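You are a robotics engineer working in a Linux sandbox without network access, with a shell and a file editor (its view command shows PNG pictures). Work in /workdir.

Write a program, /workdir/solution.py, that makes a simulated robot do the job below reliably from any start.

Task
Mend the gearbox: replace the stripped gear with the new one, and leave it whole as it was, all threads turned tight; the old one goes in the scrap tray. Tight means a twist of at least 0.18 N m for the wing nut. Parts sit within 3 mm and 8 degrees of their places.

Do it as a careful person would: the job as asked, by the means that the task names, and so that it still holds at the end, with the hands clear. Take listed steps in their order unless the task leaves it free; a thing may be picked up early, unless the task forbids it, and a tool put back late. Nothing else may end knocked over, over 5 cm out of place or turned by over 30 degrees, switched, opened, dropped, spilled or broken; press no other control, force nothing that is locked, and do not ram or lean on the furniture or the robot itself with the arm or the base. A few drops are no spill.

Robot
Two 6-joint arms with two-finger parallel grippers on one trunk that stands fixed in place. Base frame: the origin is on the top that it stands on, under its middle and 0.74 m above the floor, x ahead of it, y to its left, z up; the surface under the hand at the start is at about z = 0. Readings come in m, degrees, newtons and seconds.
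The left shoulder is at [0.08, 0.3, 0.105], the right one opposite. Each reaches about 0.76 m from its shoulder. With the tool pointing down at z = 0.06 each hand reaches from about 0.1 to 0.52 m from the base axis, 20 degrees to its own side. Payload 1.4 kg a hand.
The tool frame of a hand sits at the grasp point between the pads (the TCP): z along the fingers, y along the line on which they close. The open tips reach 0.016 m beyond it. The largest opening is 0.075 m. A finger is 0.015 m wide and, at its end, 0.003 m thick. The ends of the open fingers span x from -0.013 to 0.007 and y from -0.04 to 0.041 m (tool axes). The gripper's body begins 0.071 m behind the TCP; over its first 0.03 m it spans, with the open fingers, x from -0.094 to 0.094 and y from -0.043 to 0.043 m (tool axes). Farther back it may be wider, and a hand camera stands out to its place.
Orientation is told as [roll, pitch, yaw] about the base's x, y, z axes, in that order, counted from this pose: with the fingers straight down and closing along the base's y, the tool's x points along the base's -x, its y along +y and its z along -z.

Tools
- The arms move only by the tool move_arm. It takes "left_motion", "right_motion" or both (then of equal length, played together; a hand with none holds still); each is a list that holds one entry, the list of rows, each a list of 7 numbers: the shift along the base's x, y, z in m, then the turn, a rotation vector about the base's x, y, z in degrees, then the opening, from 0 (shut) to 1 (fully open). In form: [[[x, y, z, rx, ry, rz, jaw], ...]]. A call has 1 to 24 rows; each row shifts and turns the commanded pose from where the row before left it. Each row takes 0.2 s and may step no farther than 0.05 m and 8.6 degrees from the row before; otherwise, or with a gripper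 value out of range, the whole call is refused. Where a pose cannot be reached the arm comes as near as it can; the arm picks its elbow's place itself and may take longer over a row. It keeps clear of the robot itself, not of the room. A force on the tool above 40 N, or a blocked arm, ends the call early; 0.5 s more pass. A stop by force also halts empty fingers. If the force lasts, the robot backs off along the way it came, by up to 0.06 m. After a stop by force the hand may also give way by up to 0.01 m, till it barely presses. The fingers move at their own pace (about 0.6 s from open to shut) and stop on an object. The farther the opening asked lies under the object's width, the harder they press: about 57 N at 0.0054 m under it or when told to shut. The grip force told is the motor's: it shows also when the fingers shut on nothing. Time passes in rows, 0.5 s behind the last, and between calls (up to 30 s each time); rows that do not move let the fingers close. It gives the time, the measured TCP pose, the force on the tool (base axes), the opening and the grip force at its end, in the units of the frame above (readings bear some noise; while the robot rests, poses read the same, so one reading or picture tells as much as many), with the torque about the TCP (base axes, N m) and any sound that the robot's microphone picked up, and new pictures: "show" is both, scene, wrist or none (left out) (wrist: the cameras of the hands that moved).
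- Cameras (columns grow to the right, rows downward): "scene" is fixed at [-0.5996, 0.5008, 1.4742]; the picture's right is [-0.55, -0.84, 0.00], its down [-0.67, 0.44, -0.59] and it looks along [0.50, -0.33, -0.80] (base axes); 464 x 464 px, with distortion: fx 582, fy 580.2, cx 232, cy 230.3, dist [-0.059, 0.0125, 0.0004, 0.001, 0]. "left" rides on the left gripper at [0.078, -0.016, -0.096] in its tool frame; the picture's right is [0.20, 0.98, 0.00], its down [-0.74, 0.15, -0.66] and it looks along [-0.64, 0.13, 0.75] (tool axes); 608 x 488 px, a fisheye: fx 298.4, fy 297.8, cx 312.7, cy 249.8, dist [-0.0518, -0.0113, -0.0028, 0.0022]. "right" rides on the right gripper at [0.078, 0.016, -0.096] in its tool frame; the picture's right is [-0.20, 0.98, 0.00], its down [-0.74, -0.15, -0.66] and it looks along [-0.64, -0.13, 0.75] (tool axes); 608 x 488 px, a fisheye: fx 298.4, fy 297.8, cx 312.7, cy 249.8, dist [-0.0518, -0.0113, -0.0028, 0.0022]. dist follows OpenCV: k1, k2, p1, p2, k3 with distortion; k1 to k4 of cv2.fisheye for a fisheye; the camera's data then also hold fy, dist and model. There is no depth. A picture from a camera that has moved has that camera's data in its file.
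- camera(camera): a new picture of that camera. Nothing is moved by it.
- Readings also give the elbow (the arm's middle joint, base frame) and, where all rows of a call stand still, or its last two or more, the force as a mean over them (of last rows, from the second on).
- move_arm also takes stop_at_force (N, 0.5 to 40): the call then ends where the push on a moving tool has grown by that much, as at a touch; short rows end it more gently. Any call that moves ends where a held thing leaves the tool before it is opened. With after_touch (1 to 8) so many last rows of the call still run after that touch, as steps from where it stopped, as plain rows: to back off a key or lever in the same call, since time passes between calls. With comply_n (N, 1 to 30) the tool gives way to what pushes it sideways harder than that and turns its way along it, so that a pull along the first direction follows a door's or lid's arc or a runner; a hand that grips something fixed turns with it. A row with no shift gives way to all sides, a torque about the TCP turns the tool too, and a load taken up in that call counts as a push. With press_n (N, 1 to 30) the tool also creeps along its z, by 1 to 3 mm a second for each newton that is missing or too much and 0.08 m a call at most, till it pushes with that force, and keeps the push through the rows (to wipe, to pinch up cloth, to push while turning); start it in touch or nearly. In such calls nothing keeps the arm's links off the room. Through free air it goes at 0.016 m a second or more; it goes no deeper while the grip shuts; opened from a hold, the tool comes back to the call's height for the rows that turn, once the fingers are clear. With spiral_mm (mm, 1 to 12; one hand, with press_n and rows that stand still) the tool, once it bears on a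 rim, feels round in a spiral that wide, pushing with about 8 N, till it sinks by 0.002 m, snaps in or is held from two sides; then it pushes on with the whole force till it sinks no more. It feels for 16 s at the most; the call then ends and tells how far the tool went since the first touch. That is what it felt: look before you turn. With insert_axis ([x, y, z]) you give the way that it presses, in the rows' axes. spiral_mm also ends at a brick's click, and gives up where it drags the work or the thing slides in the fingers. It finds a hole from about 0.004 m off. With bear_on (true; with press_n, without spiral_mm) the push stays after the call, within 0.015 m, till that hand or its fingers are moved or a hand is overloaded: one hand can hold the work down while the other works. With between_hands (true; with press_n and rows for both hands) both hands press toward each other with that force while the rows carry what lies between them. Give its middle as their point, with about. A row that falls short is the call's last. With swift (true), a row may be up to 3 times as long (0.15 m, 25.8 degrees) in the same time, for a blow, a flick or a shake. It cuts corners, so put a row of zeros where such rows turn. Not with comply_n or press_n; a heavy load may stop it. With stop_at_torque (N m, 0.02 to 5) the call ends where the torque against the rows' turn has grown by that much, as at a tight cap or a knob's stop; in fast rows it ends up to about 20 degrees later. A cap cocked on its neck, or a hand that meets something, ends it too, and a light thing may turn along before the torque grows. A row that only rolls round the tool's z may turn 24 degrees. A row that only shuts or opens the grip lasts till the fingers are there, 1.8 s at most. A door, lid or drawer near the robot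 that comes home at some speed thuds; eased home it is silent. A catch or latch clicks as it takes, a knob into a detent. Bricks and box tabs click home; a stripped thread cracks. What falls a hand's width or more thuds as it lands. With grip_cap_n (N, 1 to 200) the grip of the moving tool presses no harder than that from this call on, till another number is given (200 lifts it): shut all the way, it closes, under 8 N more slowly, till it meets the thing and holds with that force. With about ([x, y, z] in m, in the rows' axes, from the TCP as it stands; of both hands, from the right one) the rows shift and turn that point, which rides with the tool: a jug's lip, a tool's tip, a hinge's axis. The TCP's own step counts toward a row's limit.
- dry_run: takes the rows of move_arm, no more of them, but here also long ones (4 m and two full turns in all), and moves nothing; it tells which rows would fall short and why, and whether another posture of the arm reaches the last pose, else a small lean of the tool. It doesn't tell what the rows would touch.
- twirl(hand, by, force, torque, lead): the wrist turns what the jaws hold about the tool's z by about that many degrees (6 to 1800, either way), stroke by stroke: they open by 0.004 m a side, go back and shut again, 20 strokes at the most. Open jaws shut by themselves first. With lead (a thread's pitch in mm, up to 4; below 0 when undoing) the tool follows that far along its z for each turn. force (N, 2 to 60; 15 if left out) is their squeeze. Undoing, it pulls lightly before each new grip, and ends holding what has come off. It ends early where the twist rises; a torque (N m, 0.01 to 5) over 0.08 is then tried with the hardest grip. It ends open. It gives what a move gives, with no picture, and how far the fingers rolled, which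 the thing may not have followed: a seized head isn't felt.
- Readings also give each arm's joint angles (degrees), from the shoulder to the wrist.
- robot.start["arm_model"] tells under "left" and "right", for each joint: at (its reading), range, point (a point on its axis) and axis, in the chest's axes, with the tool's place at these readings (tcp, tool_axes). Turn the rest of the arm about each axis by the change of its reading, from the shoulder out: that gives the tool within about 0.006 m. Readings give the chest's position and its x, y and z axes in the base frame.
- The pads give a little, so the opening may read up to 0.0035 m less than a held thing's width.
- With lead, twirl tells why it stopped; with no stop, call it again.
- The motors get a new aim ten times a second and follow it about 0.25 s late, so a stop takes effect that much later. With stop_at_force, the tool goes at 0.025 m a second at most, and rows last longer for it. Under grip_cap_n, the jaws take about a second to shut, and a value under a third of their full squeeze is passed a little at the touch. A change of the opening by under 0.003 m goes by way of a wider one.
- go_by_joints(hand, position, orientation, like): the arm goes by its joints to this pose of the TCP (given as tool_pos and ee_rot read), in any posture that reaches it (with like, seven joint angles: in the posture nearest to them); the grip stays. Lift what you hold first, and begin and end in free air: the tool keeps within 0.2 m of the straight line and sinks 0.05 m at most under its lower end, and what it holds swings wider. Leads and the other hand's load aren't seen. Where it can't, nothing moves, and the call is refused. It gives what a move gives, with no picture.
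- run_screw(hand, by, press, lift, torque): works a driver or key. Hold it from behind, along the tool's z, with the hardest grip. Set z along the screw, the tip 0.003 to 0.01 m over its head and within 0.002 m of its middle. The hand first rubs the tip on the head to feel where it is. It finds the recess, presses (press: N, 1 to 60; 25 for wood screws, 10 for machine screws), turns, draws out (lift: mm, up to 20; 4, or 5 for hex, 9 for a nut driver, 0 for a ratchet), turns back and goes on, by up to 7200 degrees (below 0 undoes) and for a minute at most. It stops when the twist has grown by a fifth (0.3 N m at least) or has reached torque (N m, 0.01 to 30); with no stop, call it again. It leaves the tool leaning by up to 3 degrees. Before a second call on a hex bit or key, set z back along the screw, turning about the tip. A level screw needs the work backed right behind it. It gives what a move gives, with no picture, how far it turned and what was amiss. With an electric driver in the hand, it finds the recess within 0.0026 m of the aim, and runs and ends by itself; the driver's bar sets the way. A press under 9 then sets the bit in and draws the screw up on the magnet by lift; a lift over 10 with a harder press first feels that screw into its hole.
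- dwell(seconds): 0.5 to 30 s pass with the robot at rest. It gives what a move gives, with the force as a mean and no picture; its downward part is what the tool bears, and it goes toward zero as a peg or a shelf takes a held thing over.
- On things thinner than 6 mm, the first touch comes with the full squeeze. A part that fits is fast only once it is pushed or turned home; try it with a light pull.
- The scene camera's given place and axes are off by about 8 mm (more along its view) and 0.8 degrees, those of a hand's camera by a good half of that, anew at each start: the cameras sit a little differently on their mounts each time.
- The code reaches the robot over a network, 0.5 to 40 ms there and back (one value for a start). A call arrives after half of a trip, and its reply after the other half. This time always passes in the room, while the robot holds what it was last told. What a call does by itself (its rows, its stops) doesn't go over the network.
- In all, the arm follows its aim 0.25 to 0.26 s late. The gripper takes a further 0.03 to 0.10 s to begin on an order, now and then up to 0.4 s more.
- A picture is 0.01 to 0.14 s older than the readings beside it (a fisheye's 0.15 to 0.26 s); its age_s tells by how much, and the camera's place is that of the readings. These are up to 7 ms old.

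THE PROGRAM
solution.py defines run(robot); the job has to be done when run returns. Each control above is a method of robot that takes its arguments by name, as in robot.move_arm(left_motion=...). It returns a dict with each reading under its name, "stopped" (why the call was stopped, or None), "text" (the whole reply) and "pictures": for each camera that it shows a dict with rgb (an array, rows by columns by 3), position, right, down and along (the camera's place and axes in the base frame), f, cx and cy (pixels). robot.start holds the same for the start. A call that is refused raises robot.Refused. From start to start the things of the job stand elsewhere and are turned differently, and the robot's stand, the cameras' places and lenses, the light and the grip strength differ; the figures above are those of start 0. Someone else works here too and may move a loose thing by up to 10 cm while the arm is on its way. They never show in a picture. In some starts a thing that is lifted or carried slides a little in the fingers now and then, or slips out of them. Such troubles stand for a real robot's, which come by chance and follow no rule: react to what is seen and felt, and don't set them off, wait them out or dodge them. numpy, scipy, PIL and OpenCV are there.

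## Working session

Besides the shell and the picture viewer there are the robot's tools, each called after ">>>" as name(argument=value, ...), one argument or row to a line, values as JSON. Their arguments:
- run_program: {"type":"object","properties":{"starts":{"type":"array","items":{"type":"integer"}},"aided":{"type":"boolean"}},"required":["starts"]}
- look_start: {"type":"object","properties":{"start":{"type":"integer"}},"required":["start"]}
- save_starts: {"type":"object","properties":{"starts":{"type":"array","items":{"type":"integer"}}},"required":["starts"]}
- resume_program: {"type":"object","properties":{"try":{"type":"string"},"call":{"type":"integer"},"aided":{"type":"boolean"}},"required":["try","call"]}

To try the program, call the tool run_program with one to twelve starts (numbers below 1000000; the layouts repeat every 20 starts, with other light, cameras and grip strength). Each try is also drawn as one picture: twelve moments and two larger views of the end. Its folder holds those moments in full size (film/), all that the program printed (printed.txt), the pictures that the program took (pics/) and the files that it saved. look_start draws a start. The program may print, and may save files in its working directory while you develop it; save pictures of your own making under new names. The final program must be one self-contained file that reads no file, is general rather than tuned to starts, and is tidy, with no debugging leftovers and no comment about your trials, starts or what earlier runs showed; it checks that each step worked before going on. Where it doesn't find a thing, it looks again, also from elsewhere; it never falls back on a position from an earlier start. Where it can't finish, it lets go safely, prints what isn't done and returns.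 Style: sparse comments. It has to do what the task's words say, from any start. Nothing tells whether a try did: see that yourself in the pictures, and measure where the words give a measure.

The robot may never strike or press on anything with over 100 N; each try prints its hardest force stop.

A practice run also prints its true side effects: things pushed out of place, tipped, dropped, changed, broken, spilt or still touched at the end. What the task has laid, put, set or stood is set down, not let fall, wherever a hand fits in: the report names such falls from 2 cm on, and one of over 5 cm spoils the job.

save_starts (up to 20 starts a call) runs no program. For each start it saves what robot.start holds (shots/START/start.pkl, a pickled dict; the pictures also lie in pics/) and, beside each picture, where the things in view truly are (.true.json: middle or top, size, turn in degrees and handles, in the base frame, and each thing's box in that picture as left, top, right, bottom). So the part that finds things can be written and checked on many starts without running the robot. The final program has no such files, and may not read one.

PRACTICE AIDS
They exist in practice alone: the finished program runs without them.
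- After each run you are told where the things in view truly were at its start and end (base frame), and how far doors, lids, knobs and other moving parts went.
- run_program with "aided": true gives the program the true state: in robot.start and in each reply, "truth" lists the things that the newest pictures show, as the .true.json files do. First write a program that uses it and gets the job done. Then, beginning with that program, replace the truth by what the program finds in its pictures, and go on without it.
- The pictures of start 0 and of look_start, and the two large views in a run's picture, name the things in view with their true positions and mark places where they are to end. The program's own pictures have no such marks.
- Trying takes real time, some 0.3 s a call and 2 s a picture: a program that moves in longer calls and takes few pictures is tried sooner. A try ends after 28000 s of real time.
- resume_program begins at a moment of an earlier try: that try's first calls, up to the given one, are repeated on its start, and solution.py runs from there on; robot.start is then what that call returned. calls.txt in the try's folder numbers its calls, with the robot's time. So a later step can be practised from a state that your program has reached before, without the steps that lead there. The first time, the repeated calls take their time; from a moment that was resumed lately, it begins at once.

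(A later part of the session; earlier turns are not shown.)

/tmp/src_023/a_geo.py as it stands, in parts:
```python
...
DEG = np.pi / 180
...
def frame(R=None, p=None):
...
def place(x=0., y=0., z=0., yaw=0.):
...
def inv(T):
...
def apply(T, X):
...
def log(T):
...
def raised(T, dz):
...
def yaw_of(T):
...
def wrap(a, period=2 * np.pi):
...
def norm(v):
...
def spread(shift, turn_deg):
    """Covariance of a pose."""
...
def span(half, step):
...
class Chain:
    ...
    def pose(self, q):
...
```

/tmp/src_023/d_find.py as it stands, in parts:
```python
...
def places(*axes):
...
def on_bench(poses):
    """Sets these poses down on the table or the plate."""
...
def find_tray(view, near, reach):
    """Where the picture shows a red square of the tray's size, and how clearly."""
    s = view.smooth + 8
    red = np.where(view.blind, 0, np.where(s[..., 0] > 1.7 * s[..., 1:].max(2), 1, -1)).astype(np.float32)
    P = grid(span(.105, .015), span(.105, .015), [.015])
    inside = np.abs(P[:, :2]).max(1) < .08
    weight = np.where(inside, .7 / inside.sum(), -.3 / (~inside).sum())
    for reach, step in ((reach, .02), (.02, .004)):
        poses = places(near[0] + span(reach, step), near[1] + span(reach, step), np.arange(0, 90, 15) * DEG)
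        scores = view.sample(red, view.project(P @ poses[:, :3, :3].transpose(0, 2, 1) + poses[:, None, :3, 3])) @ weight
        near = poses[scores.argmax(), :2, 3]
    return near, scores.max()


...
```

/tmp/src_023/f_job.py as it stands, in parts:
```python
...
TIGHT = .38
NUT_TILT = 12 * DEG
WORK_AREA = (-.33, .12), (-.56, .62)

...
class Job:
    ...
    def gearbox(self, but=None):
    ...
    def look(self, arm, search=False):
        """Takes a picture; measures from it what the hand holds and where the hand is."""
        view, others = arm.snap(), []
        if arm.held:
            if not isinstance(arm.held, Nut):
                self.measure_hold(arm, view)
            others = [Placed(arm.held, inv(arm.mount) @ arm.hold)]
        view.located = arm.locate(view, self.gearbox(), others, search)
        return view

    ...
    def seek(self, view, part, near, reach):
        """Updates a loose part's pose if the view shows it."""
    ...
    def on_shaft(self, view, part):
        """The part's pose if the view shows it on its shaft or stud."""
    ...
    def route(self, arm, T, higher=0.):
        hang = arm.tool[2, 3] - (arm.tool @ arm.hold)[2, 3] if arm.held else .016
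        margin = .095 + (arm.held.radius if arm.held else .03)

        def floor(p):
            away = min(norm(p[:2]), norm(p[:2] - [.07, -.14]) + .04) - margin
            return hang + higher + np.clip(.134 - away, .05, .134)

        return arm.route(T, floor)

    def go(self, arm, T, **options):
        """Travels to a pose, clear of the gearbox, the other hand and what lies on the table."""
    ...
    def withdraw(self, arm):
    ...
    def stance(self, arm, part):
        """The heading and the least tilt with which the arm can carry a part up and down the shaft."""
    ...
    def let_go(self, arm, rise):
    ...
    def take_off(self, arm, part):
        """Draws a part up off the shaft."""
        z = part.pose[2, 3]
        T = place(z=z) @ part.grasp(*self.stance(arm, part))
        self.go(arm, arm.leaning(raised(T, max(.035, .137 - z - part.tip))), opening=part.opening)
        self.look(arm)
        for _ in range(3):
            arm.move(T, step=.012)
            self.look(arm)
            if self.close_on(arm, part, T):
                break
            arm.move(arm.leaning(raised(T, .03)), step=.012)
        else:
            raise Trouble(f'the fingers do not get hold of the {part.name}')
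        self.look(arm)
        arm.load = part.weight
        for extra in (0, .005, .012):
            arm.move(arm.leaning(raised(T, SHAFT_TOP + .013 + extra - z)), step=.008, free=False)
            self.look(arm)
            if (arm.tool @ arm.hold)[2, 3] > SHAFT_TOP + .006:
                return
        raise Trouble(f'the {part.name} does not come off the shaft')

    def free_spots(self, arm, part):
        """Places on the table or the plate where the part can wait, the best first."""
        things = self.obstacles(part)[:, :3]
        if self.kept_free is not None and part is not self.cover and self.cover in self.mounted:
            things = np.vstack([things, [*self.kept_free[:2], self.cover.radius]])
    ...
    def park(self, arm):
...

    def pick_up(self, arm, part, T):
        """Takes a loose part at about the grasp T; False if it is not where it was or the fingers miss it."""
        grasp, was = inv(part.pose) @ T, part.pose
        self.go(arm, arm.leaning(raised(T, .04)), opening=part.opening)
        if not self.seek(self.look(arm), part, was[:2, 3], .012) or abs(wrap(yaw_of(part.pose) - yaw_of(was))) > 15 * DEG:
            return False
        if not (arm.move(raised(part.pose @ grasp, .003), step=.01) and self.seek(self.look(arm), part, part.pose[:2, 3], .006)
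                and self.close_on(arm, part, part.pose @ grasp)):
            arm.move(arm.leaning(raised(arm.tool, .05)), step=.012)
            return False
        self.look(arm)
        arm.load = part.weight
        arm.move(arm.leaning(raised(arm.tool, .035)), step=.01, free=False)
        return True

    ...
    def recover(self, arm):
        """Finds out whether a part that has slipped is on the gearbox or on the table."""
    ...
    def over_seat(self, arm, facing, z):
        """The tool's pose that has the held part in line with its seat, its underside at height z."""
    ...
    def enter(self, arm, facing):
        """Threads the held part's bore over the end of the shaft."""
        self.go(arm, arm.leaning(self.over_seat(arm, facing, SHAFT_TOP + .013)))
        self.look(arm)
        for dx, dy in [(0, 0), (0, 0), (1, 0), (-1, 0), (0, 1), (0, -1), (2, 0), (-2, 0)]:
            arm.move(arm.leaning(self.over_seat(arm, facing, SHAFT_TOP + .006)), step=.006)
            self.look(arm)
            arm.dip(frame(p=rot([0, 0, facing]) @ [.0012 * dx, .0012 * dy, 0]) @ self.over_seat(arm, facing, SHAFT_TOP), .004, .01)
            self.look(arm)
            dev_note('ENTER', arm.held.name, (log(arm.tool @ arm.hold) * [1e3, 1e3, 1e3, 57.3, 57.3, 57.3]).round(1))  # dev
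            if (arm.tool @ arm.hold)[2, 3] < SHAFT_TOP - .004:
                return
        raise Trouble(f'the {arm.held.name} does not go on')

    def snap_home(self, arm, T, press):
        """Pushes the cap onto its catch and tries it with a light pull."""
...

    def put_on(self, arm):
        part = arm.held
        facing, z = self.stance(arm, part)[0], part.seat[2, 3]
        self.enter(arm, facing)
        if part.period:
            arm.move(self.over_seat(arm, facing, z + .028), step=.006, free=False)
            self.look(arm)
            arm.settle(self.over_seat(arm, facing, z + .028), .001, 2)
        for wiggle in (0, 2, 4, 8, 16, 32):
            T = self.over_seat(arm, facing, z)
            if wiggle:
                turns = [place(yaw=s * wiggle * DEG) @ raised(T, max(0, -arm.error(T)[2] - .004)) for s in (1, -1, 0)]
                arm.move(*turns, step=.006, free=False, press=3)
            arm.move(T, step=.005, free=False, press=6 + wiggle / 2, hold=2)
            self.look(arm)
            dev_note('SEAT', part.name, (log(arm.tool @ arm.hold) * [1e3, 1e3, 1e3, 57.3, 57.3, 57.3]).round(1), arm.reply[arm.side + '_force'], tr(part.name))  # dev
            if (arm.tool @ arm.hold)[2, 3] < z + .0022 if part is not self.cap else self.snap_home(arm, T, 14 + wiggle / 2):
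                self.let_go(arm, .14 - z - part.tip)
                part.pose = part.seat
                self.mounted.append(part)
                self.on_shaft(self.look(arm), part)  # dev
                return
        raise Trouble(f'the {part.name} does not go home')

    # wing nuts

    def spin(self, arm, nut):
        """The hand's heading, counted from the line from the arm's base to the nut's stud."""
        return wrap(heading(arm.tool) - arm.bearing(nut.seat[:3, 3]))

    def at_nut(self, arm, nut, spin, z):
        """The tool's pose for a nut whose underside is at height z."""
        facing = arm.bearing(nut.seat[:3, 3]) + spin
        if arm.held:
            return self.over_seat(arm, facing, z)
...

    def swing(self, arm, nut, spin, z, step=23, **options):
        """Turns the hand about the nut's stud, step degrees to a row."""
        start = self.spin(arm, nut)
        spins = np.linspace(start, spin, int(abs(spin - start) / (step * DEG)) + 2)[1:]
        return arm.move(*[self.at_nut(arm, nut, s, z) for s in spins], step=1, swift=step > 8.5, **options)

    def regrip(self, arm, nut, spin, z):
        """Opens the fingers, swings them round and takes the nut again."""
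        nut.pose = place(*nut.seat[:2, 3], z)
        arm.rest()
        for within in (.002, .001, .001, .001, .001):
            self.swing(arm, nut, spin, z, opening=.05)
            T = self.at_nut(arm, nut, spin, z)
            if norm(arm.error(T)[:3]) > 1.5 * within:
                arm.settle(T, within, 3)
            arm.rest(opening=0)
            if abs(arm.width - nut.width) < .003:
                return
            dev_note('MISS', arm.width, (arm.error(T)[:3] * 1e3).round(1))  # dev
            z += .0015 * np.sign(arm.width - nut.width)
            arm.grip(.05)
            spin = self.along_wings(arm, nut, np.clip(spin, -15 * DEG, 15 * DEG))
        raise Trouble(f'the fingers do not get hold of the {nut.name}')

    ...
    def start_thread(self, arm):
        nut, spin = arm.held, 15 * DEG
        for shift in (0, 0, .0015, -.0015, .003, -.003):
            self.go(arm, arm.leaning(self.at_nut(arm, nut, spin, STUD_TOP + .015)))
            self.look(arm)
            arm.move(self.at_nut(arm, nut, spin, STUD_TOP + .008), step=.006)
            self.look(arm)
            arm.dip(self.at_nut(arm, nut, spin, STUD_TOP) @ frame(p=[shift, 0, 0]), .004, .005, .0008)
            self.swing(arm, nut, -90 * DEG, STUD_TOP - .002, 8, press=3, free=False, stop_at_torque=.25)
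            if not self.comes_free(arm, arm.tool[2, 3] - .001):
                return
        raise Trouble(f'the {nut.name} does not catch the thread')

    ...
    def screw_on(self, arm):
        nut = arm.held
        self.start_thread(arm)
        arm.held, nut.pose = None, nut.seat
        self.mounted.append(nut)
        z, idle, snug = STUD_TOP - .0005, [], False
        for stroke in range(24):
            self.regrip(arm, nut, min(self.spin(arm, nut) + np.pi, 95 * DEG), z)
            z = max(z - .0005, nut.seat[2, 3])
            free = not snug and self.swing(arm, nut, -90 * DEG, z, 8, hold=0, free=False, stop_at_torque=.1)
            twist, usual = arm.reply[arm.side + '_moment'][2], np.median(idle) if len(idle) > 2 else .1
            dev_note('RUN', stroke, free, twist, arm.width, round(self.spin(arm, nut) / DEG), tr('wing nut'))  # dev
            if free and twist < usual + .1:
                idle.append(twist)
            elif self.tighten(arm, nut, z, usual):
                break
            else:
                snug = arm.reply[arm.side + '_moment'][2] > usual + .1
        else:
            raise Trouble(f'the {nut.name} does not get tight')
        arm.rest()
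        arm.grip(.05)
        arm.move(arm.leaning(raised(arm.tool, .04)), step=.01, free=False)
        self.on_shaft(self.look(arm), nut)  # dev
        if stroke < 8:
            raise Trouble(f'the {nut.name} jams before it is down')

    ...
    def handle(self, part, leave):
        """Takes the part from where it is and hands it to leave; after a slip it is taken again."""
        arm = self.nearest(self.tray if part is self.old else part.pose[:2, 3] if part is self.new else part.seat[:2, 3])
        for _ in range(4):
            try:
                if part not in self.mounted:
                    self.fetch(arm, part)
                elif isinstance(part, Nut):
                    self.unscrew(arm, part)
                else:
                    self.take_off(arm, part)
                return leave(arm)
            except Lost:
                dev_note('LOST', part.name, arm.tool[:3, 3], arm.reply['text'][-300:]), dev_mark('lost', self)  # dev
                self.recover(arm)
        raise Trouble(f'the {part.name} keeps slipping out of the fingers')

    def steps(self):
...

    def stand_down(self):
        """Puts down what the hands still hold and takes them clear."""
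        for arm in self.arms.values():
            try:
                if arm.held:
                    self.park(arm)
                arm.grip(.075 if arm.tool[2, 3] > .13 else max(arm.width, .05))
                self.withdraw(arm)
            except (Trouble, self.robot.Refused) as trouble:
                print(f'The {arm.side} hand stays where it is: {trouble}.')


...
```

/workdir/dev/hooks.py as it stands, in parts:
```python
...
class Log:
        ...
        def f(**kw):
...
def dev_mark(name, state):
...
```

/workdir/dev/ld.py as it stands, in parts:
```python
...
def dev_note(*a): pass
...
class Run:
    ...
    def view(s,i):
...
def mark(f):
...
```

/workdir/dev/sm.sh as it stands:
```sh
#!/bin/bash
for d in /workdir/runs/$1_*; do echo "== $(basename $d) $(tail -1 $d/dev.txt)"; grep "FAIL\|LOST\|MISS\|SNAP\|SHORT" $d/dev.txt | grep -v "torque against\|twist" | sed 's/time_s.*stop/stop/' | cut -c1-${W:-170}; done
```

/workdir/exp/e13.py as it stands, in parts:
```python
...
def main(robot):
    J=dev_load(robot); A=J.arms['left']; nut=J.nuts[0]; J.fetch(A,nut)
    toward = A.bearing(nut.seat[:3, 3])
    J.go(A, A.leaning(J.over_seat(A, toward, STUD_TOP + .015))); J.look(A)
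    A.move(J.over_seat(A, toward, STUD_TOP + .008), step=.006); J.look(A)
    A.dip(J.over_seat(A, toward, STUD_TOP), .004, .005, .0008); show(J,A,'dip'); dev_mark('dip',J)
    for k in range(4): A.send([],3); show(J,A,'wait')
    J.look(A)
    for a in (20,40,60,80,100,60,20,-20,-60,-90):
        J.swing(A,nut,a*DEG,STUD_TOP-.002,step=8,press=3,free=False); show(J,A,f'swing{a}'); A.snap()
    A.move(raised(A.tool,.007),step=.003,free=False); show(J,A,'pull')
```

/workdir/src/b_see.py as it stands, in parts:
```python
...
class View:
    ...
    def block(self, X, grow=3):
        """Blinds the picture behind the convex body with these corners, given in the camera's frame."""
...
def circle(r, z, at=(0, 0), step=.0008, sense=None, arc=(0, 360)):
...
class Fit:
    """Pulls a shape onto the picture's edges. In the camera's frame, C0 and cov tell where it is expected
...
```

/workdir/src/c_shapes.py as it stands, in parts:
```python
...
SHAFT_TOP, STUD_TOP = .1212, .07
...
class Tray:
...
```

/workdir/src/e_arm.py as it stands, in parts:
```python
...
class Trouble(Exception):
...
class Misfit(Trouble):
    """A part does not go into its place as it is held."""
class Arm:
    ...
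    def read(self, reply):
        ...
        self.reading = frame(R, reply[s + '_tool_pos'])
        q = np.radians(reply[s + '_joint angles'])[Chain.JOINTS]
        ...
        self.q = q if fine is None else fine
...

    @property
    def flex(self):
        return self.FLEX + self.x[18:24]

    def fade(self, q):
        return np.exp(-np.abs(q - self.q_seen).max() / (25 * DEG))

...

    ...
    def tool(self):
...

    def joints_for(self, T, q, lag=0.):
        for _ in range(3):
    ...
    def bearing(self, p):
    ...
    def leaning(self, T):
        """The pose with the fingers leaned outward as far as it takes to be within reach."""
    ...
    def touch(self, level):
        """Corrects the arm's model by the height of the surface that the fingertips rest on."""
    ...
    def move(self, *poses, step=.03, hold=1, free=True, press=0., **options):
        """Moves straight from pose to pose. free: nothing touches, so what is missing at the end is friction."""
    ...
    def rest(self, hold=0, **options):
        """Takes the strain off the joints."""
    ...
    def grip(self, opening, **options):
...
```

```bash
cd /workdir; python - <<'E'
def sub(f,a,b,n=1):
    s=open(f).read(); assert s.count(a)==n,(f,a,s.count(a)); open(f,'w').write(s.replace(a,b))
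D='src/d_find.py'
sub(D,'''        near = poses[scores.argmax(), :2, 3]
    return near, scores.max()
''','''        best = poses[scores.argmax()]
        near = best[:2, 3]
    cov = spread([.008, .008, .002], [.5, .5, 8])
    fit = max((Fit(view, Tray(), inv(view.T) @ best @ place(yaw=turn), cov, (), (12, 8, 4, 2, 1.2)) for turn in (0, np.pi / 2)),
              key=lambda fit: fit.score)
    dev_fit('tray', view, fit, view.T @ fit.C)  # dev
    return (view.T @ fit.C)[:2, 3] if fit.score > .3 else near, scores.max()
''')
E
cat > /tmp/t.py <<'E'
exec(open('/workdir/dev/ld.py').read())
last={}
def dev_fit(n,v,f,T): last['f']=f; last['T']=T
import re
for d in sorted(glob.glob('/workdir/runs/02[23]_*')):
    R=Run(d); txt=open(d+'/dev.txt').read().splitlines()
    ns=[int(l.split()[0]) for l in txt if l.split()[1:2]==['tray']]
    out=[]
    sv=[i for i,v in enumerate(R.views) if v['n']<=ns[0] and v['side']=='right'][4:]
    res=[]
    for i in sv:
        v=R.view(i); near=v.T[:2,3]+.12*v.T[:2,2]/norm(v.T[:2,2]); p,s=find_tray(v,near,.14); res.append((s,p,last['f'].score,last['f'].count,np.degrees(yaw_of(last['T']))))
    s,p,fs,c,y=max(res,key=lambda r:r[0]); out.append(f'{(p*1e3).round(1)} {s:.2f} {fs:.2f} {c} {y:.0f}')
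    J=mark(os.path.basename(d)+'/mark_s5_*'); 
    for n in ns[1:]:
        i=[i for i,v in enumerate(R.views) if v['n']==n][0]; v=R.view(i)
        C=[f['C'] for f in v.d['fits'] if f['name']=='held'][0]
        for solid in J.old.solids:
            v.block(apply(C,np.vstack([circle(solid.r0,z,step=.02)[0] for z in (solid.z0,solid.z1)])))
        q,s=find_tray(v,p,.12); out.append(f"{(q*1e3).round(1)} {s:.2f} {last['f'].score:.2f} {last['f'].count} {np.degrees(yaw_of(last['T'])):.0f} sd {(np.sqrt(np.diag(last['f'].cov))[:2]*1e3).round(1)}")
    print(os.path.basename(d),' | '.join(out))
E
python /tmp/t.py
```

```text
Traceback (most recent call last):
  File "/tmp/t.py", line 14, in <module>
    J=mark(os.path.basename(d)+'/mark_s5_*');
  File "<string>", line 66, in mark
IndexError: list index out of range
```

```bash
cd /workdir; sed -i "s/02\[23\]_/023_/" /tmp/t.py; python /tmp/t.py
```

```text
023_start60 [  11.1 -319.7] 0.99 0.82 147 -0 | [  12.5 -322.1] 0.55 0.81 104 -0 sd [0.3 0.2]
023_start63 [  11.1 -320.2] 0.95 0.80 147 -0 | [  27.7 -322.2] 0.50 0.92 64 -0 sd [4.  0.2]
023_start66 [  10.1 -320.5] 0.88 0.94 113 0 | [   9.9 -321.2] 0.55 0.76 92 -0 sd [0.3 0.2]
023_start67 [   9.4 -320.1] 0.99 0.92 147 -0 | [  11.2 -321.6] 0.56 0.86 85 -0 sd [0.3 0.2]
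023_start69 [  12.6 -319.8] 0.97 0.79 147 0 | [  11.3 -321.3] 0.61 0.94 74 -0 sd [1.  0.2]
023_start71 [  11.7 -321.7] 0.99 0.83 147 -0 | [  10.9 -320.7] 0.55 0.82 97 0 sd [0.3 0.2]
023_start74 [  20.2 -319.8] 0.98 0.62 135 0 | [  12.1 -321.6] 0.52 0.90 70 -0 sd [0.6 0.2]
023_start78 [  10.5 -320.6] 0.95 0.76 142 -0 | [   8.4 -322.6] 0.52 0.96 63 -0 sd [2.6 0.2]
```

```bash
cd /workdir; python - <<'E'
def sub(f,a,b,n=1):
    s=open(f).read(); assert s.count(a)==n,(f,a,s.count(a)); open(f,'w').write(s.replace(a,b))
D='src/d_find.py'
sub(D,'''    cov = spread([.008, .008, .002], [.5, .5, 8])
    fit = max((Fit(view, Tray(), inv(view.T) @ best @ place(yaw=turn), cov, (), (12, 8, 4, 2, 1.2)) for turn in (0, np.pi / 2)),
              key=lambda fit: fit.score)
''','''    cov = spread([.008, .008, .002], [.5, .5, 8])
    fit = max((Fit(view, Tray(), inv(view.T) @ T, cov, (), (8, 4, 2, 1.2)) for T in best @ places(*[span(.01, .01)] * 2, (0, np.pi / 2))),
              key=lambda fit: fit.score * fit.count)
''')
E
time python /tmp/t.py
```

```text
023_start60 [  11.  -319.7] 0.99 0.82 147 -0 | [  12.5 -322.1] 0.55 0.81 104 -0 sd [0.3 0.2]
023_start63 [  11.  -320.2] 0.95 0.81 147 -0 | [  17.  -322.2] 0.50 0.95 67 -0 sd [8.  0.2]
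023_start66 [  10.1 -320.5] 0.88 0.94 114 0 | [   9.9 -321.2] 0.55 0.76 92 -0 sd [0.3 0.2]
023_start67 [   9.4 -320.1] 0.99 0.92 147 -0 | [  11.2 -321.6] 0.56 0.86 85 -0 sd [0.3 0.2]
023_start69 [  12.5 -319.8] 0.97 0.80 147 0 | [  11.2 -321.3] 0.61 0.94 74 -0 sd [1.  0.2]
023_start71 [  11.7 -321.7] 0.99 0.83 147 -0 | [  11.  -320.7] 0.55 0.82 97 0 sd [0.3 0.2]
023_start74 [  11.3 -319.9] 0.98 0.75 138 -0 | [  12.  -321.6] 0.52 0.90 70 -0 sd [0.6 0.2]
023_start78 [  10.5 -320.6] 0.95 0.77 142 -0 | [   7.  -322.6] 0.52 0.97 63 -0 sd [2.3 0.2]
real	0m8.185s
user	0m8.088s
sys	0m0.358s
```

```bash
cd /workdir; grep -n "class Misfit\|def touch\|def forget\|def slab\|class Tray\|Tray()" src/*.py; grep -n "Misfit\|touch(" src/f_job.py; sed -n '/^def find_tray/,/^def clutter/p' src/d_find.py
```

```text
src/b_see.py:71:def slab(box, bottom, top, eye, sense):
src/c_shapes.py:82:class Tray:
src/d_find.py:131:    fit = max((Fit(view, Tray(), inv(view.T) @ T, cov, (), (8, 4, 2, 1.2)) for T in best @ places(*[span(.01, .01)] * 2, (0, np.pi / 2))),
src/e_arm.py:11:class Misfit(Trouble):
src/e_arm.py:138:    def forget(self):
src/e_arm.py:147:    def touch(self, level):
def find_tray(view, near, reach):
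    """Where the picture shows a red square of the tray's size, and how clearly."""
    s = view.smooth + 8
    red = np.where(view.blind, 0, np.where(s[..., 0] > 1.7 * s[..., 1:].max(2), 1, -1)).astype(np.float32)
    P = grid(span(.105, .015), span(.105, .015), [.015])
    inside = np.abs(P[:, :2]).max(1) < .08
    weight = np.where(inside, .7 / inside.sum(), -.3 / (~inside).sum())
    for reach, step in ((reach, .02), (.02, .004)):
        poses = places(near[0] + span(reach, step), near[1] + span(reach, step), np.arange(0, 90, 15) * DEG)
        scores = view.sample(red, view.project(P @ poses[:, :3, :3].transpose(0, 2, 1) + poses[:, None, :3, 3])) @ weight
        best = poses[scores.argmax()]
        near = best[:2, 3]
    cov = spread([.008, .008, .002], [.5, .5, 8])
    fit = max((Fit(view, Tray(), inv(view.T) @ T, cov, (), (8, 4, 2, 1.2)) for T in best @ places(*[span(.01, .01)] * 2, (0, np.pi / 2))),
              key=lambda fit: fit.score * fit.count)
    dev_fit('tray', view, fit, view.T @ fit.C)  # dev
    return (view.T @ fit.C)[:2, 3] if fit.score > .3 else near, scores.max()


def clutter(view, spot, radius):
```

```bash
cd /workdir; python - <<'E'
def sub(f,a,b,n=1):
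    s=open(f).read(); assert s.count(a)==n,(f,a,s.count(a)); open(f,'w').write(s.replace(a,b))
F='src/f_job.py'
sub(F,'''NUT_TILT = 12 * DEG
''','''NUT_TILT, NUT_START = 12 * DEG, 48 * DEG
''')
# draw_off
sub(F,'''        arm.load = part.weight
        for extra in (0, .005, .012):
            arm.move(arm.leaning(raised(T, SHAFT_TOP + .013 + extra - z)), step=.008, free=False)
            self.look(arm)
            if (arm.tool @ arm.hold)[2, 3] > SHAFT_TOP + .006:
                return
        raise Trouble(f'the {part.name} does not come off the shaft')
''','''        arm.load = part.weight
        self.draw_up(arm, raised(T, SHAFT_TOP - z))

    def draw_up(self, arm, T):
        """Lifts the held part past the pose T, where it leaves the shaft."""
        for extra in (.013, .018, .025):
            arm.move(arm.leaning(raised(T, extra)), step=.008, free=False)
            self.look(arm)
            if arm.carried[2, 3] > SHAFT_TOP + .006:
                return
        raise Trouble(f'the {arm.held.name} does not come off the shaft')
''')
sub(F,'''        """Draws a part up off the shaft."""
''','')
# feel
sub(F,'''    def pick_up(self, arm, part, T):''','''    def reach_down(self, arm, part, T):
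        """Brings the open fingers round a loose part; before a low grasp they feel where the table is."""
        if not arm.move(raised(T, .003), step=.01):
            return False
        if part.tip < .004:
            arm.move(raised(T, -.008), step=.004, free=False, press=2)
            arm.rest(hold=1)
            arm.touch(on_bench(place(*part.pose[:2, 3]))[2, 3])
        return True

    def pick_up(self, arm, part, T):''')
sub(F,'''        if not (arm.move(raised(part.pose @ grasp, .003), step=.01) and self.seek(''','''        if not (self.reach_down(arm, part, part.pose @ grasp) and self.seek(''')
# put_on
sub(F,'''            if (arm.tool @ arm.hold)[2, 3] < SHAFT_TOP - .004:
                return
        raise Trouble(f'the {arm.held.name} does not go on')
''','''            if arm.carried[2, 3] < SHAFT_TOP - .004:
                return True
        return False
''')
sub(F,'''    def put_on(self, arm):
        part = arm.held
        facing, z = self.stance(arm, part)[0], part.seat[2, 3]
        self.enter(arm, facing)
''','''    def push_home(self, arm, facing):
        """Slides the held part down the shaft, rocking it where teeth or studs are in the way."""
        part, z = arm.held, arm.held.seat[2, 3]
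''')
sub(F,'''self.snap_home(arm, T, 14 + wiggle / 2):
                self.let_go(arm, .14 - z - part.tip)
                part.pose = part.seat
                self.mounted.append(part)
                self.on_shaft(self.look(arm), part)  # dev
                return
        raise Trouble(f'the {part.name} does not go home')
''','''self.snap_home(arm, T, 14 + wiggle / 2):
                return True
        return False

    def put_on(self, arm):
        part = arm.held
        facing, z = self.stance(arm, part)[0], part.seat[2, 3]
        if not (self.enter(arm, facing) and self.push_home(arm, facing)):
            self.draw_up(arm, self.over_seat(arm, facing, SHAFT_TOP))
            raise Misfit(f'the {part.name} does not go home')
        self.let_go(arm, .14 - z - part.tip)
        part.pose = part.seat
        self.mounted.append(part)
        seen = self.on_shaft(self.look(arm), part)
        if seen is not None and seen[2, 3] > z + .005:
            part.pose = seen
            raise Misfit(f'the {part.name} does not stay home')
''')
# swing / regrip
sub(F,'''    def swing(self, arm, nut, spin, z, step=23, **options):
        """Turns the hand about the nut's stud, step degrees to a row."""''','''    def swing(self, arm, nut, spin, z, step=23, then=(), **options):
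        """Turns the hand about the nut's stud, step degrees to a row."""''')
sub(F,'''for s in spins], step=1, swift''','''for s in spins], *then, step=1, swift''')
sub(F,'''        """Opens the fingers, swings them round and takes the nut again."""
        nut.pose = place(*nut.seat[:2, 3], z)
        arm.rest()
        for within in (.002, .001, .001, .001, .001):
            self.swing(arm, nut, spin, z, opening=.05)
            T = self.at_nut(arm, nut, spin, z)
''','''        """Opens the fingers, swings them round well above the cover and takes the nut again."""
        nut.pose = place(*nut.seat[:2, 3], z)
        arm.rest()
        for within in (.002, .001, .001, .001, .001):
            T = self.at_nut(arm, nut, spin, z)
            self.swing(arm, nut, spin, max(z, nut.seat[2, 3] + .007), then=[T], opening=.05)
''')
sub(F,'''        nut, spin = arm.held, 15 * DEG
        for shift in (0, 0, .0015, -.0015, .003, -.003):
            self.go(''','''        """Sets the held nut on its stud and turns it until a light pull shows that it has caught."""
        nut, hold = arm.held, arm.hold
        spin = np.clip(wrap(NUT_START - arm.bearing(nut.seat[:3, 3]) - 45 * DEG, np.pi) + 45 * DEG, -10 * DEG, 95 * DEG)
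        for shift in (0, .002, -.002, 0, .004, -.004):
            arm.hold = frame(p=[shift, 0, 0]) @ hold
            self.go(''')
sub(F,'''STUD_TOP) @ frame(p=[shift, 0, 0]), .004''','''STUD_TOP), .004''')
sub(F,'''        raise Trouble(f'the {nut.name} does not catch the thread')''','''        arm.hold = hold
        arm.move(arm.leaning(raised(arm.tool, .02)), step=.008, free=False)
        raise Misfit(f'the {nut.name} does not catch the thread')''')
sub(F,'''            raise Trouble(f'the {nut.name} jams before it is down')''','''            raise Misfit(f'the {nut.name} jams before it is down')
        nut.pose = nut.seat''')
# handle
sub(F,'''after a slip it is taken again."""''','''after a slip or a misfit it is taken again."""''')
sub(F,'''            try:
                if part not in self.mounted:
''','''            try:
                if arm.held:
                    self.park(arm)
                if part not in self.mounted:
''')
sub(F,'''            except Lost:
                dev_note('LOST', part.name, arm.tool[:3, 3], arm.reply['text'][-300:]), dev_mark('lost', self)  # dev
                self.recover(arm)
        raise Trouble(f'the {part.name} keeps slipping out of the fingers')
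''','''            except Lost as trouble:
                dev_note('LOST', part.name, arm.tool[:3, 3], arm.reply['text'][-300:]), dev_mark('lost', self)  # dev
                last = trouble
                self.recover(arm)
            except Misfit as trouble:
                dev_note('MISFIT', trouble), dev_mark('misfit', self)  # dev
                last = trouble
        raise last
''')
sub(F,'''    def stand_down(self):
        """Puts down what the hands still hold and takes them clear."""
        for arm in self.arms.values():
            try:
                if arm.held:
                    self.park(arm)
                arm.grip(.075 if arm.tool[2, 3] > .13 else max(arm.width, .05))
                self.withdraw(arm)
            except (Trouble, self.robot.Refused) as trouble:
                print(f'The {arm.side} hand stays where it is: {trouble}.')
''','''    def put_by(self, arm):
        """Parks what the hand holds, unless it is on the gearbox."""
        if arm.held and (norm((arm.carried - arm.held.seat)[:2, 3]) > .01 or arm.carried[2, 3] > SHAFT_TOP):
            self.park(arm)

    def lower(self, arm):
        """Lets what the hand holds down onto whatever is below it."""
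        if arm.held:
            arm.move(raised(arm.tool, -arm.carried[2, 3]), step=.005, free=False, stop_at_force=10)

    def release(self, arm):
        arm.held, arm.load = None, 0.
        arm.rest(opening=max(arm.width + .015, .05))

    def stand_down(self):
        """Puts down what the hands still hold and takes them clear."""
        for arm in self.arms.values():
            for act in (self.put_by, self.lower, self.release, self.withdraw):
                try:
                    act(arm)
                except (Trouble, self.robot.Refused) as trouble:
                    print(f'While clearing the {arm.side} hand: {trouble}.')
''')
s=open(F).read()
s=s.replace('(arm.tool @ arm.hold)','arm.carried').replace('log(arm.carried','log(arm.carried').replace('logarm.carried','log(arm.carried)').replace('arm.tool @ arm.hold','arm.carried')
open(F,'w').write(s)
sub('src/e_arm.py','''    def joints_for(''','''    @property
    def carried(self):
        return self.tool @ self.hold

    def joints_for(''')
E
grep -n "carried" src/f_job.py | cut -c1-170; sed -i 's/FAIL/MISFIT\\|FAIL/' dev/sm.sh; cat dev/sm.sh; python dev/build.py exp/full.py
```

```text
121:        hang = arm.tool[2, 3] - arm.carried[2, 3] if arm.held else .016
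202:        part.pose, arm.held = arm.carried, None
228:            if arm.carried[2, 3] > SHAFT_TOP + .006:
267:        if arm.carried[2, 3] > p[2] + .012:
349:        at = arm.carried
377:            dev_note('ENTER', arm.held.name, (log(arm.carried) * [1e3, 1e3, 1e3, 57.3, 57.3, 57.3]).round(1))  # dev
378:            if arm.carried[2, 3] < SHAFT_TOP - .004:
387:        dev_note('SNAP', (log(arm.carried) * [1e3, 1e3, 1e3, 57.3, 57.3, 57.3]).round(1), arm.reply[arm.side + '_force'], tr('spline cap'))  # dev
388:        return arm.carried[2, 3] < self.cap.seat[2, 3] + .002
404:            dev_note('SEAT', part.name, (log(arm.carried) * [1e3, 1e3, 1e3, 57.3, 57.3, 57.3]).round(1), arm.reply[arm.side + '_force'], tr(part.name))  # dev
405:            if arm.carried[2, 3] < z + .0022 if part is not self.cap else self.snap_home(arm, T, 14 + wiggle / 2):
604:        if arm.held and (norm((arm.carried - arm.held.seat)[:2, 3]) > .01 or arm.carried[2, 3] > SHAFT_TOP):
610:            arm.move(raised(arm.tool, -arm.carried[2, 3]), step=.005, free=False, stop_at_force=10)
#!/bin/bash
for d in /workdir/runs/$1_*; do echo "== $(basename $d) $(tail -1 $d/dev.txt)"; grep "MISFIT\|FAIL\|LOST\|MISS\|SNAP\|SHORT" $d/dev.txt | grep -v "torque against\|twist" | sed 's/time_s.*stop/stop/' | cut -c1-${W:-170}; done
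```

>>> run_program(
  starts=[81,82,84,85,88,90,92,93,95,96,97,99],
  aided=true,
)

```text
start 81: the program ran to its end; ended at 979 s after 569 calls; force stops 0; side effects: none; picture: runs/024_start81/film.png
truly, at the start (base frame, m): new gear middle [0.367, 0.334, 0.018], turned 166.0 degrees; gearbox cover middle [0.31, 0.1, 0.072], turned -90.0 degrees; wing nut middle [0.31, 0.173, 0.073], turned -90.0 degrees; wing nut middle [0.31, 0.027, 0.073], turned -90.0 degrees; spline cap middle [0.31, 0.1, 0.108], turned -90.0 degrees; scrap tray top [0.32, -0.22, 0.004], turned -90.0 degrees; scrap tray middle [0.32, -0.22, 0.015], turned -90.0 degrees; leaflet middle [0.651, 0.2, 0.133], turned -82.0 degrees; parts bin middle [0.665, -0.43, 0.063], turned -88.0 degrees
truly, at the end (base frame, m): gearbox cover middle [0.311, 0.1, 0.072], turned -90.0 degrees; wing nut middle [0.31, 0.173, 0.073], turned -115.0 degrees; wing nut middle [0.31, 0.027, 0.073], turned -95.0 degrees; spline cap middle [0.31, 0.1, 0.108], turned -85.0 degrees; stripped gear middle [0.327, -0.218, 0.022], turned -131.0 degrees; scrap tray top [0.32, -0.22, 0.004], turned -90.0 degrees; scrap tray middle [0.32, -0.22, 0.015], turned -90.0 degrees; leaflet middle [0.651, 0.2, 0.133], turned -82.0 degrees; parts bin middle [0.665, -0.43, 0.063], turned -88.0 degrees
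DONE

start 82: the program ran to its end; ended at 986 s after 591 calls; force stops 0; side effects: none; picture: runs/024_start82/film.png
truly, at the start (base frame, m): new gear middle [0.371, 0.293, 0.018], turned 7.0 degrees; gearbox cover middle [0.31, 0.1, 0.072], turned -90.0 degrees; wing nut middle [0.31, 0.173, 0.073], turned -90.0 degrees; wing nut middle [0.31, 0.027, 0.073], turned -90.0 degrees; spline cap middle [0.31, 0.1, 0.108], turned -90.0 degrees; scrap tray top [0.32, -0.22, 0.004], turned -90.0 degrees; scrap tray middle [0.32, -0.22, 0.015], turned -90.0 degrees; parts bin middle [0.665, -0.43, 0.063], turned -88.0 degrees; leaflet middle [0.617, 0.052, 0.133], turned -98.0 degrees
truly, at the end (base frame, m): gearbox cover middle [0.311, 0.1, 0.072], turned -90.0 degrees; wing nut middle [0.31, 0.173, 0.073], turned -86.0 degrees; wing nut middle [0.31, 0.027, 0.073], turned 86.0 degrees; spline cap middle [0.31, 0.1, 0.108], turned -88.0 degrees; stripped gear middle [0.325, -0.219, 0.022], turned -132.0 degrees; scrap tray top [0.32, -0.22, 0.004], turned -90.0 degrees; scrap tray middle [0.32, -0.22, 0.015], turned -90.0 degrees; parts bin middle [0.665, -0.43, 0.063], turned -88.0 degrees
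DONE

start 84: the program ran to its end; ended at 1004 s after 578 calls; force stops 0; side effects: none; picture: runs/024_start84/film.png
truly, at the start (base frame, m): new gear middle [0.166, 0.222, 0.018], turned 91.0 degrees; gearbox cover middle [0.31, -0.05, 0.072], turned -90.0 degrees; wing nut middle [0.31, 0.023, 0.073], turned -90.0 degrees; wing nut middle [0.31, -0.123, 0.073], turned -90.0 degrees; spline cap middle [0.31, -0.05, 0.108], turned -90.0 degrees; scrap tray top [0.32, -0.37, 0.004], turned -90.0 degrees; scrap tray middle [0.32, -0.37, 0.015], turned -90.0 degrees; leaflet middle [0.564, -0.121, 0.133], turned -86.0 degrees; parts bin middle [0.665, -0.58, 0.063], turned -88.0 degrees
truly, at the end (base frame, m): gearbox cover middle [0.311, -0.05, 0.072], turned -90.0 degrees; wing nut middle [0.31, 0.023, 0.073], turned -88.0 degrees; wing nut middle [0.31, -0.123, 0.073], turned -89.0 degrees; spline cap middle [0.31, -0.05, 0.108], turned -90.0 degrees; stripped gear middle [0.321, -0.371, 0.022], turned -151.0 degrees; scrap tray top [0.32, -0.37, 0.004], turned -90.0 degrees; scrap tray middle [0.32, -0.37, 0.015], turned -90.0 degrees; leaflet middle [0.564, -0.121, 0.133], turned -86.0 degrees; parts bin middle [0.665, -0.58, 0.063], turned -88.0 degrees
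DONE

start 85: the program ran to its end; ended at 981 s after 560 calls; force stops 0; side effects: none; picture: runs/024_start85/film.png
truly, at the start (base frame, m): new gear middle [0.248, 0.303, 0.018], turned -165.0 degrees; gearbox cover middle [0.26, 0.1, 0.072], turned -90.0 degrees; wing nut middle [0.26, 0.173, 0.073], turned -90.0 degrees; wing nut middle [0.26, 0.027, 0.073], turned -90.0 degrees; spline cap middle [0.26, 0.1, 0.108], turned -90.0 degrees; scrap tray top [0.27, -0.22, 0.004], turned -90.0 degrees; scrap tray middle [0.27, -0.22, 0.015], turned -90.0 degrees; leaflet middle [0.57, 0.202, 0.133], turned -85.0 degrees; parts bin middle [0.615, -0.43, 0.063], turned -88.0 degrees
truly, at the end (base frame, m): gearbox cover middle [0.261, 0.1, 0.072], turned -90.0 degrees; wing nut middle [0.26, 0.173, 0.073], turned -90.0 degrees; wing nut middle [0.26, 0.027, 0.073], turned -100.0 degrees; spline cap middle [0.26, 0.1, 0.108], turned -90.0 degrees; stripped gear middle [0.276, -0.218, 0.022], turned -133.0 degrees; scrap tray top [0.27, -0.22, 0.004], turned -90.0 degrees; scrap tray middle [0.27, -0.22, 0.015], turned -90.0 degrees; leaflet middle [0.57, 0.202, 0.133], turned -85.0 degrees; parts bin middle [0.615, -0.43, 0.063], turned -88.0 degrees
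DONE

start 88: the program ran to its end; ended at 966 s after 574 calls; force stops 0; side effects: none; picture: runs/024_start88/film.png
truly, at the start (base frame, m): new gear middle [0.437, 0.369, 0.018], turned 110.0 degrees; gearbox cover middle [0.36, 0.1, 0.072], turned -90.0 degrees; wing nut middle [0.36, 0.173, 0.073], turned -90.0 degrees; wing nut middle [0.36, 0.027, 0.073], turned -90.0 degrees; spline cap middle [0.36, 0.1, 0.108], turned -90.0 degrees; scrap tray top [0.37, -0.22, 0.004], turned -90.0 degrees; scrap tray middle [0.37, -0.22, 0.015], turned -90.0 degrees; leaflet middle [0.685, 0.073, 0.133], turned -84.0 degrees; parts bin middle [0.715, -0.43, 0.063], turned -88.0 degrees
truly, at the end (base frame, m): gearbox cover middle [0.361, 0.101, 0.072], turned -90.0 degrees; wing nut middle [0.36, 0.173, 0.073], turned -90.0 degrees; wing nut middle [0.36, 0.027, 0.073], turned -93.0 degrees; spline cap middle [0.36, 0.1, 0.108], turned -87.0 degrees; stripped gear middle [0.379, -0.216, 0.022], turned -127.0 degrees; scrap tray top [0.37, -0.22, 0.004], turned -90.0 degrees; scrap tray middle [0.37, -0.22, 0.015], turned -90.0 degrees
DONE

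start 90: the program ran to its end; ended at 963 s after 559 calls; force stops 0; side effects: none; picture: runs/024_start90/film.png
truly, at the start (base frame, m): new gear middle [0.26, 0.182, 0.018], turned 27.0 degrees; gearbox cover middle [0.31, -0.05, 0.072], turned -90.0 degrees; wing nut middle [0.31, 0.023, 0.073], turned -90.0 degrees; wing nut middle [0.31, -0.123, 0.073], turned -90.0 degrees; spline cap middle [0.31, -0.05, 0.108], turned -90.0 degrees; scrap tray top [0.32, -0.37, 0.004], turned -90.0 degrees; scrap tray middle [0.32, -0.37, 0.015], turned -90.0 degrees; leaflet middle [0.631, -0.196, 0.133], turned -102.0 degrees; parts bin middle [0.665, -0.58, 0.063], turned -88.0 degrees
truly, at the end (base frame, m): gearbox cover middle [0.311, -0.051, 0.072], turned -90.0 degrees; wing nut middle [0.31, 0.023, 0.073], turned -93.0 degrees; wing nut middle [0.31, -0.123, 0.073], turned -90.0 degrees; spline cap middle [0.31, -0.05, 0.108], turned -88.0 degrees; stripped gear middle [0.322, -0.37, 0.022], turned -160.0 degrees; scrap tray top [0.32, -0.37, 0.004], turned -90.0 degrees; scrap tray middle [0.32, -0.37, 0.015], turned -90.0 degrees; leaflet middle [0.631, -0.196, 0.133], turned -102.0 degrees; parts bin middle [0.665, -0.58, 0.063], turned -88.0 degrees
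DONE

start 92: the program ran to its end; ended at 985 s after 568 calls; force stops 0; side effects: none; picture: runs/024_start92/film.png
truly, at the start (base frame, m): new gear middle [0.376, 0.345, 0.018], turned 30.0 degrees; gearbox cover middle [0.31, 0.1, 0.072], turned -90.0 degrees; wing nut middle [0.31, 0.173, 0.073], turned -90.0 degrees; wing nut middle [0.31, 0.027, 0.073], turned -90.0 degrees; spline cap middle [0.31, 0.1, 0.108], turned -90.0 degrees; scrap tray top [0.32, -0.22, 0.004], turned -90.0 degrees; scrap tray middle [0.32, -0.22, 0.015], turned -90.0 degrees; parts bin middle [0.665, -0.43, 0.063], turned -88.0 degrees; leaflet middle [0.563, -0.007, 0.133], turned -96.0 degrees
truly, at the end (base frame, m): gearbox cover middle [0.311, 0.1, 0.072], turned -90.0 degrees; wing nut middle [0.31, 0.173, 0.073], turned -91.0 degrees; wing nut middle [0.31, 0.027, 0.073], turned -93.0 degrees; spline cap middle [0.31, 0.1, 0.108], turned -89.0 degrees; stripped gear middle [0.325, -0.218, 0.022], turned -130.0 degrees; scrap tray top [0.32, -0.22, 0.004], turned -90.0 degrees; scrap tray middle [0.32, -0.22, 0.015], turned -90.0 degrees; parts bin middle [0.665, -0.43, 0.063], turned -88.0 degrees
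DONE

start 93: the program ran to its end; ended at 980 s after 566 calls; force stops 0; side effects: none; picture: runs/024_start93/film.png
truly, at the start (base frame, m): new gear middle [0.364, 0.242, 0.018], turned -126.0 degrees; gearbox cover middle [0.31, 0.0, 0.072], turned -90.0 degrees; wing nut middle [0.31, 0.073, 0.073], turned -90.0 degrees; wing nut middle [0.31, -0.073, 0.073], turned -90.0 degrees; spline cap middle [0.31, 0.0, 0.108], turned -90.0 degrees; scrap tray top [0.32, -0.32, 0.004], turned -90.0 degrees; scrap tray middle [0.32, -0.32, 0.015], turned -90.0 degrees; leaflet middle [0.61, -0.101, 0.133], turned -83.0 degrees; parts bin middle [0.665, -0.53, 0.063], turned -88.0 degrees
truly, at the end (base frame, m): gearbox cover middle [0.311, 0.001, 0.072], turned -90.0 degrees; wing nut middle [0.31, 0.073, 0.073], turned -90.0 degrees; wing nut middle [0.31, -0.073, 0.073], turned -88.0 degrees; spline cap middle [0.31, 0.0, 0.108], turned -92.0 degrees; stripped gear middle [0.321, -0.319, 0.022], turned -145.0 degrees; scrap tray top [0.32, -0.32, 0.004], turned -90.0 degrees; scrap tray middle [0.32, -0.32, 0.015], turned -90.0 degrees; parts bin middle [0.665, -0.53, 0.063], turned -88.0 degrees; leaflet middle [0.61, -0.101, 0.133], turned -83.0 degrees
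DONE

start 95: the program ran to its end; ended at 941 s after 539 calls; force stops 0; side effects: none; picture: runs/024_start95/film.png
truly, at the start (base frame, m): new gear middle [0.287, 0.319, 0.018], turned 177.0 degrees; gearbox cover middle [0.36, 0.1, 0.072], turned -90.0 degrees; wing nut middle [0.36, 0.173, 0.073], turned -90.0 degrees; wing nut middle [0.36, 0.027, 0.073], turned -90.0 degrees; spline cap middle [0.36, 0.1, 0.108], turned -90.0 degrees; scrap tray top [0.37, -0.22, 0.004], turned -90.0 degrees; scrap tray middle [0.37, -0.22, 0.015], turned -90.0 degrees; parts bin middle [0.715, -0.43, 0.063], turned -88.0 degrees; leaflet middle [0.684, 0.042, 0.133], turned -78.0 degrees
truly, at the end (base frame, m): gearbox cover middle [0.36, 0.101, 0.072], turned -90.0 degrees; wing nut middle [0.36, 0.173, 0.073], turned -90.0 degrees; wing nut middle [0.36, 0.027, 0.073], turned -92.0 degrees; spline cap middle [0.36, 0.1, 0.108], turned -84.0 degrees; stripped gear middle [0.379, -0.218, 0.022], turned -129.0 degrees; scrap tray top [0.37, -0.22, 0.004], turned -90.0 degrees; scrap tray middle [0.37, -0.22, 0.015], turned -90.0 degrees
DONE

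start 96: the program ran to its end; ended at 952 s after 546 calls; force stops 0; side effects: none; picture: runs/024_start96/film.png
truly, at the start (base frame, m): new gear middle [0.369, 0.275, 0.018], turned -149.0 degrees; gearbox cover middle [0.31, 0.05, 0.072], turned -90.0 degrees; wing nut middle [0.31, 0.123, 0.073], turned -90.0 degrees; wing nut middle [0.31, -0.023, 0.073], turned -90.0 degrees; spline cap middle [0.31, 0.05, 0.108], turned -90.0 degrees; scrap tray top [0.32, -0.27, 0.004], turned -90.0 degrees; scrap tray middle [0.32, -0.27, 0.015], turned -90.0 degrees; leaflet middle [0.604, 0.031, 0.133], turned -92.0 degrees; parts bin middle [0.665, -0.48, 0.063], turned -88.0 degrees
truly, at the end (base frame, m): gearbox cover middle [0.31, 0.051, 0.072], turned -90.0 degrees; wing nut middle [0.31, 0.123, 0.073], turned -90.0 degrees; wing nut middle [0.31, -0.023, 0.073], turned -93.0 degrees; spline cap middle [0.31, 0.05, 0.108], turned -91.0 degrees; stripped gear middle [0.323, -0.267, 0.022], turned -137.0 degrees; scrap tray top [0.32, -0.27, 0.004], turned -90.0 degrees; scrap tray middle [0.32, -0.27, 0.015], turned -90.0 degrees; parts bin middle [0.665, -0.48, 0.063], turned -88.0 degrees
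DONE

start 97: the program ran to its end; ended at 1071 s after 627 calls; force stops 0; side effects: none; picture: runs/024_start97/film.png
truly, at the start (base frame, m): new gear middle [0.279, 0.184, 0.018], turned -111.0 degrees; gearbox cover middle [0.26, 0.0, 0.072], turned -90.0 degrees; wing nut middle [0.26, 0.073, 0.073], turned -90.0 degrees; wing nut middle [0.26, -0.073, 0.073], turned -90.0 degrees; spline cap middle [0.26, 0.0, 0.108], turned -90.0 degrees; scrap tray top [0.27, -0.32, 0.004], turned -90.0 degrees; scrap tray middle [0.27, -0.32, 0.015], turned -90.0 degrees; leaflet middle [0.565, 0.012, 0.133], turned -94.0 degrees; parts bin middle [0.615, -0.53, 0.063], turned -88.0 degrees
truly, at the end (base frame, m): gearbox cover middle [0.261, 0.001, 0.072], turned -90.0 degrees; wing nut middle [0.26, 0.073, 0.073], turned -87.0 degrees; wing nut middle [0.26, -0.073, 0.073], turned -94.0 degrees; spline cap middle [0.26, 0.0, 0.108], turned -91.0 degrees; stripped gear middle [0.27, -0.319, 0.022], turned -150.0 degrees; scrap tray top [0.27, -0.32, 0.004], turned -90.0 degrees; scrap tray middle [0.27, -0.32, 0.015], turned -90.0 degrees; parts bin middle [0.615, -0.53, 0.063], turned -88.0 degrees
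DONE

start 99: the program ran to its end; ended at 949 s after 547 calls; force stops 0; side effects: none; picture: runs/024_start99/film.png
truly, at the start (base frame, m): new gear middle [0.245, 0.218, 0.018], turned 155.0 degrees; gearbox cover middle [0.31, 0.05, 0.072], turned -90.0 degrees; wing nut middle [0.31, 0.123, 0.073], turned -90.0 degrees; wing nut middle [0.31, -0.023, 0.073], turned -90.0 degrees; spline cap middle [0.31, 0.05, 0.108], turned -90.0 degrees; scrap tray top [0.32, -0.27, 0.004], turned -90.0 degrees; scrap tray middle [0.32, -0.27, 0.015], turned -90.0 degrees; leaflet middle [0.635, -0.076, 0.133], turned -82.0 degrees; parts bin middle [0.665, -0.48, 0.063], turned -88.0 degrees
truly, at the end (base frame, m): gearbox cover middle [0.311, 0.051, 0.072], turned -90.0 degrees; wing nut middle [0.31, 0.123, 0.073], turned -91.0 degrees; wing nut middle [0.31, -0.023, 0.073], turned -89.0 degrees; spline cap middle [0.31, 0.05, 0.108], turned -91.0 degrees; stripped gear middle [0.324, -0.268, 0.022], turned -137.0 degrees; scrap tray top [0.32, -0.27, 0.004], turned -90.0 degrees; scrap tray middle [0.32, -0.27, 0.015], turned -90.0 degrees; parts bin middle [0.665, -0.48, 0.063], turned -88.0 degrees
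DONE
```

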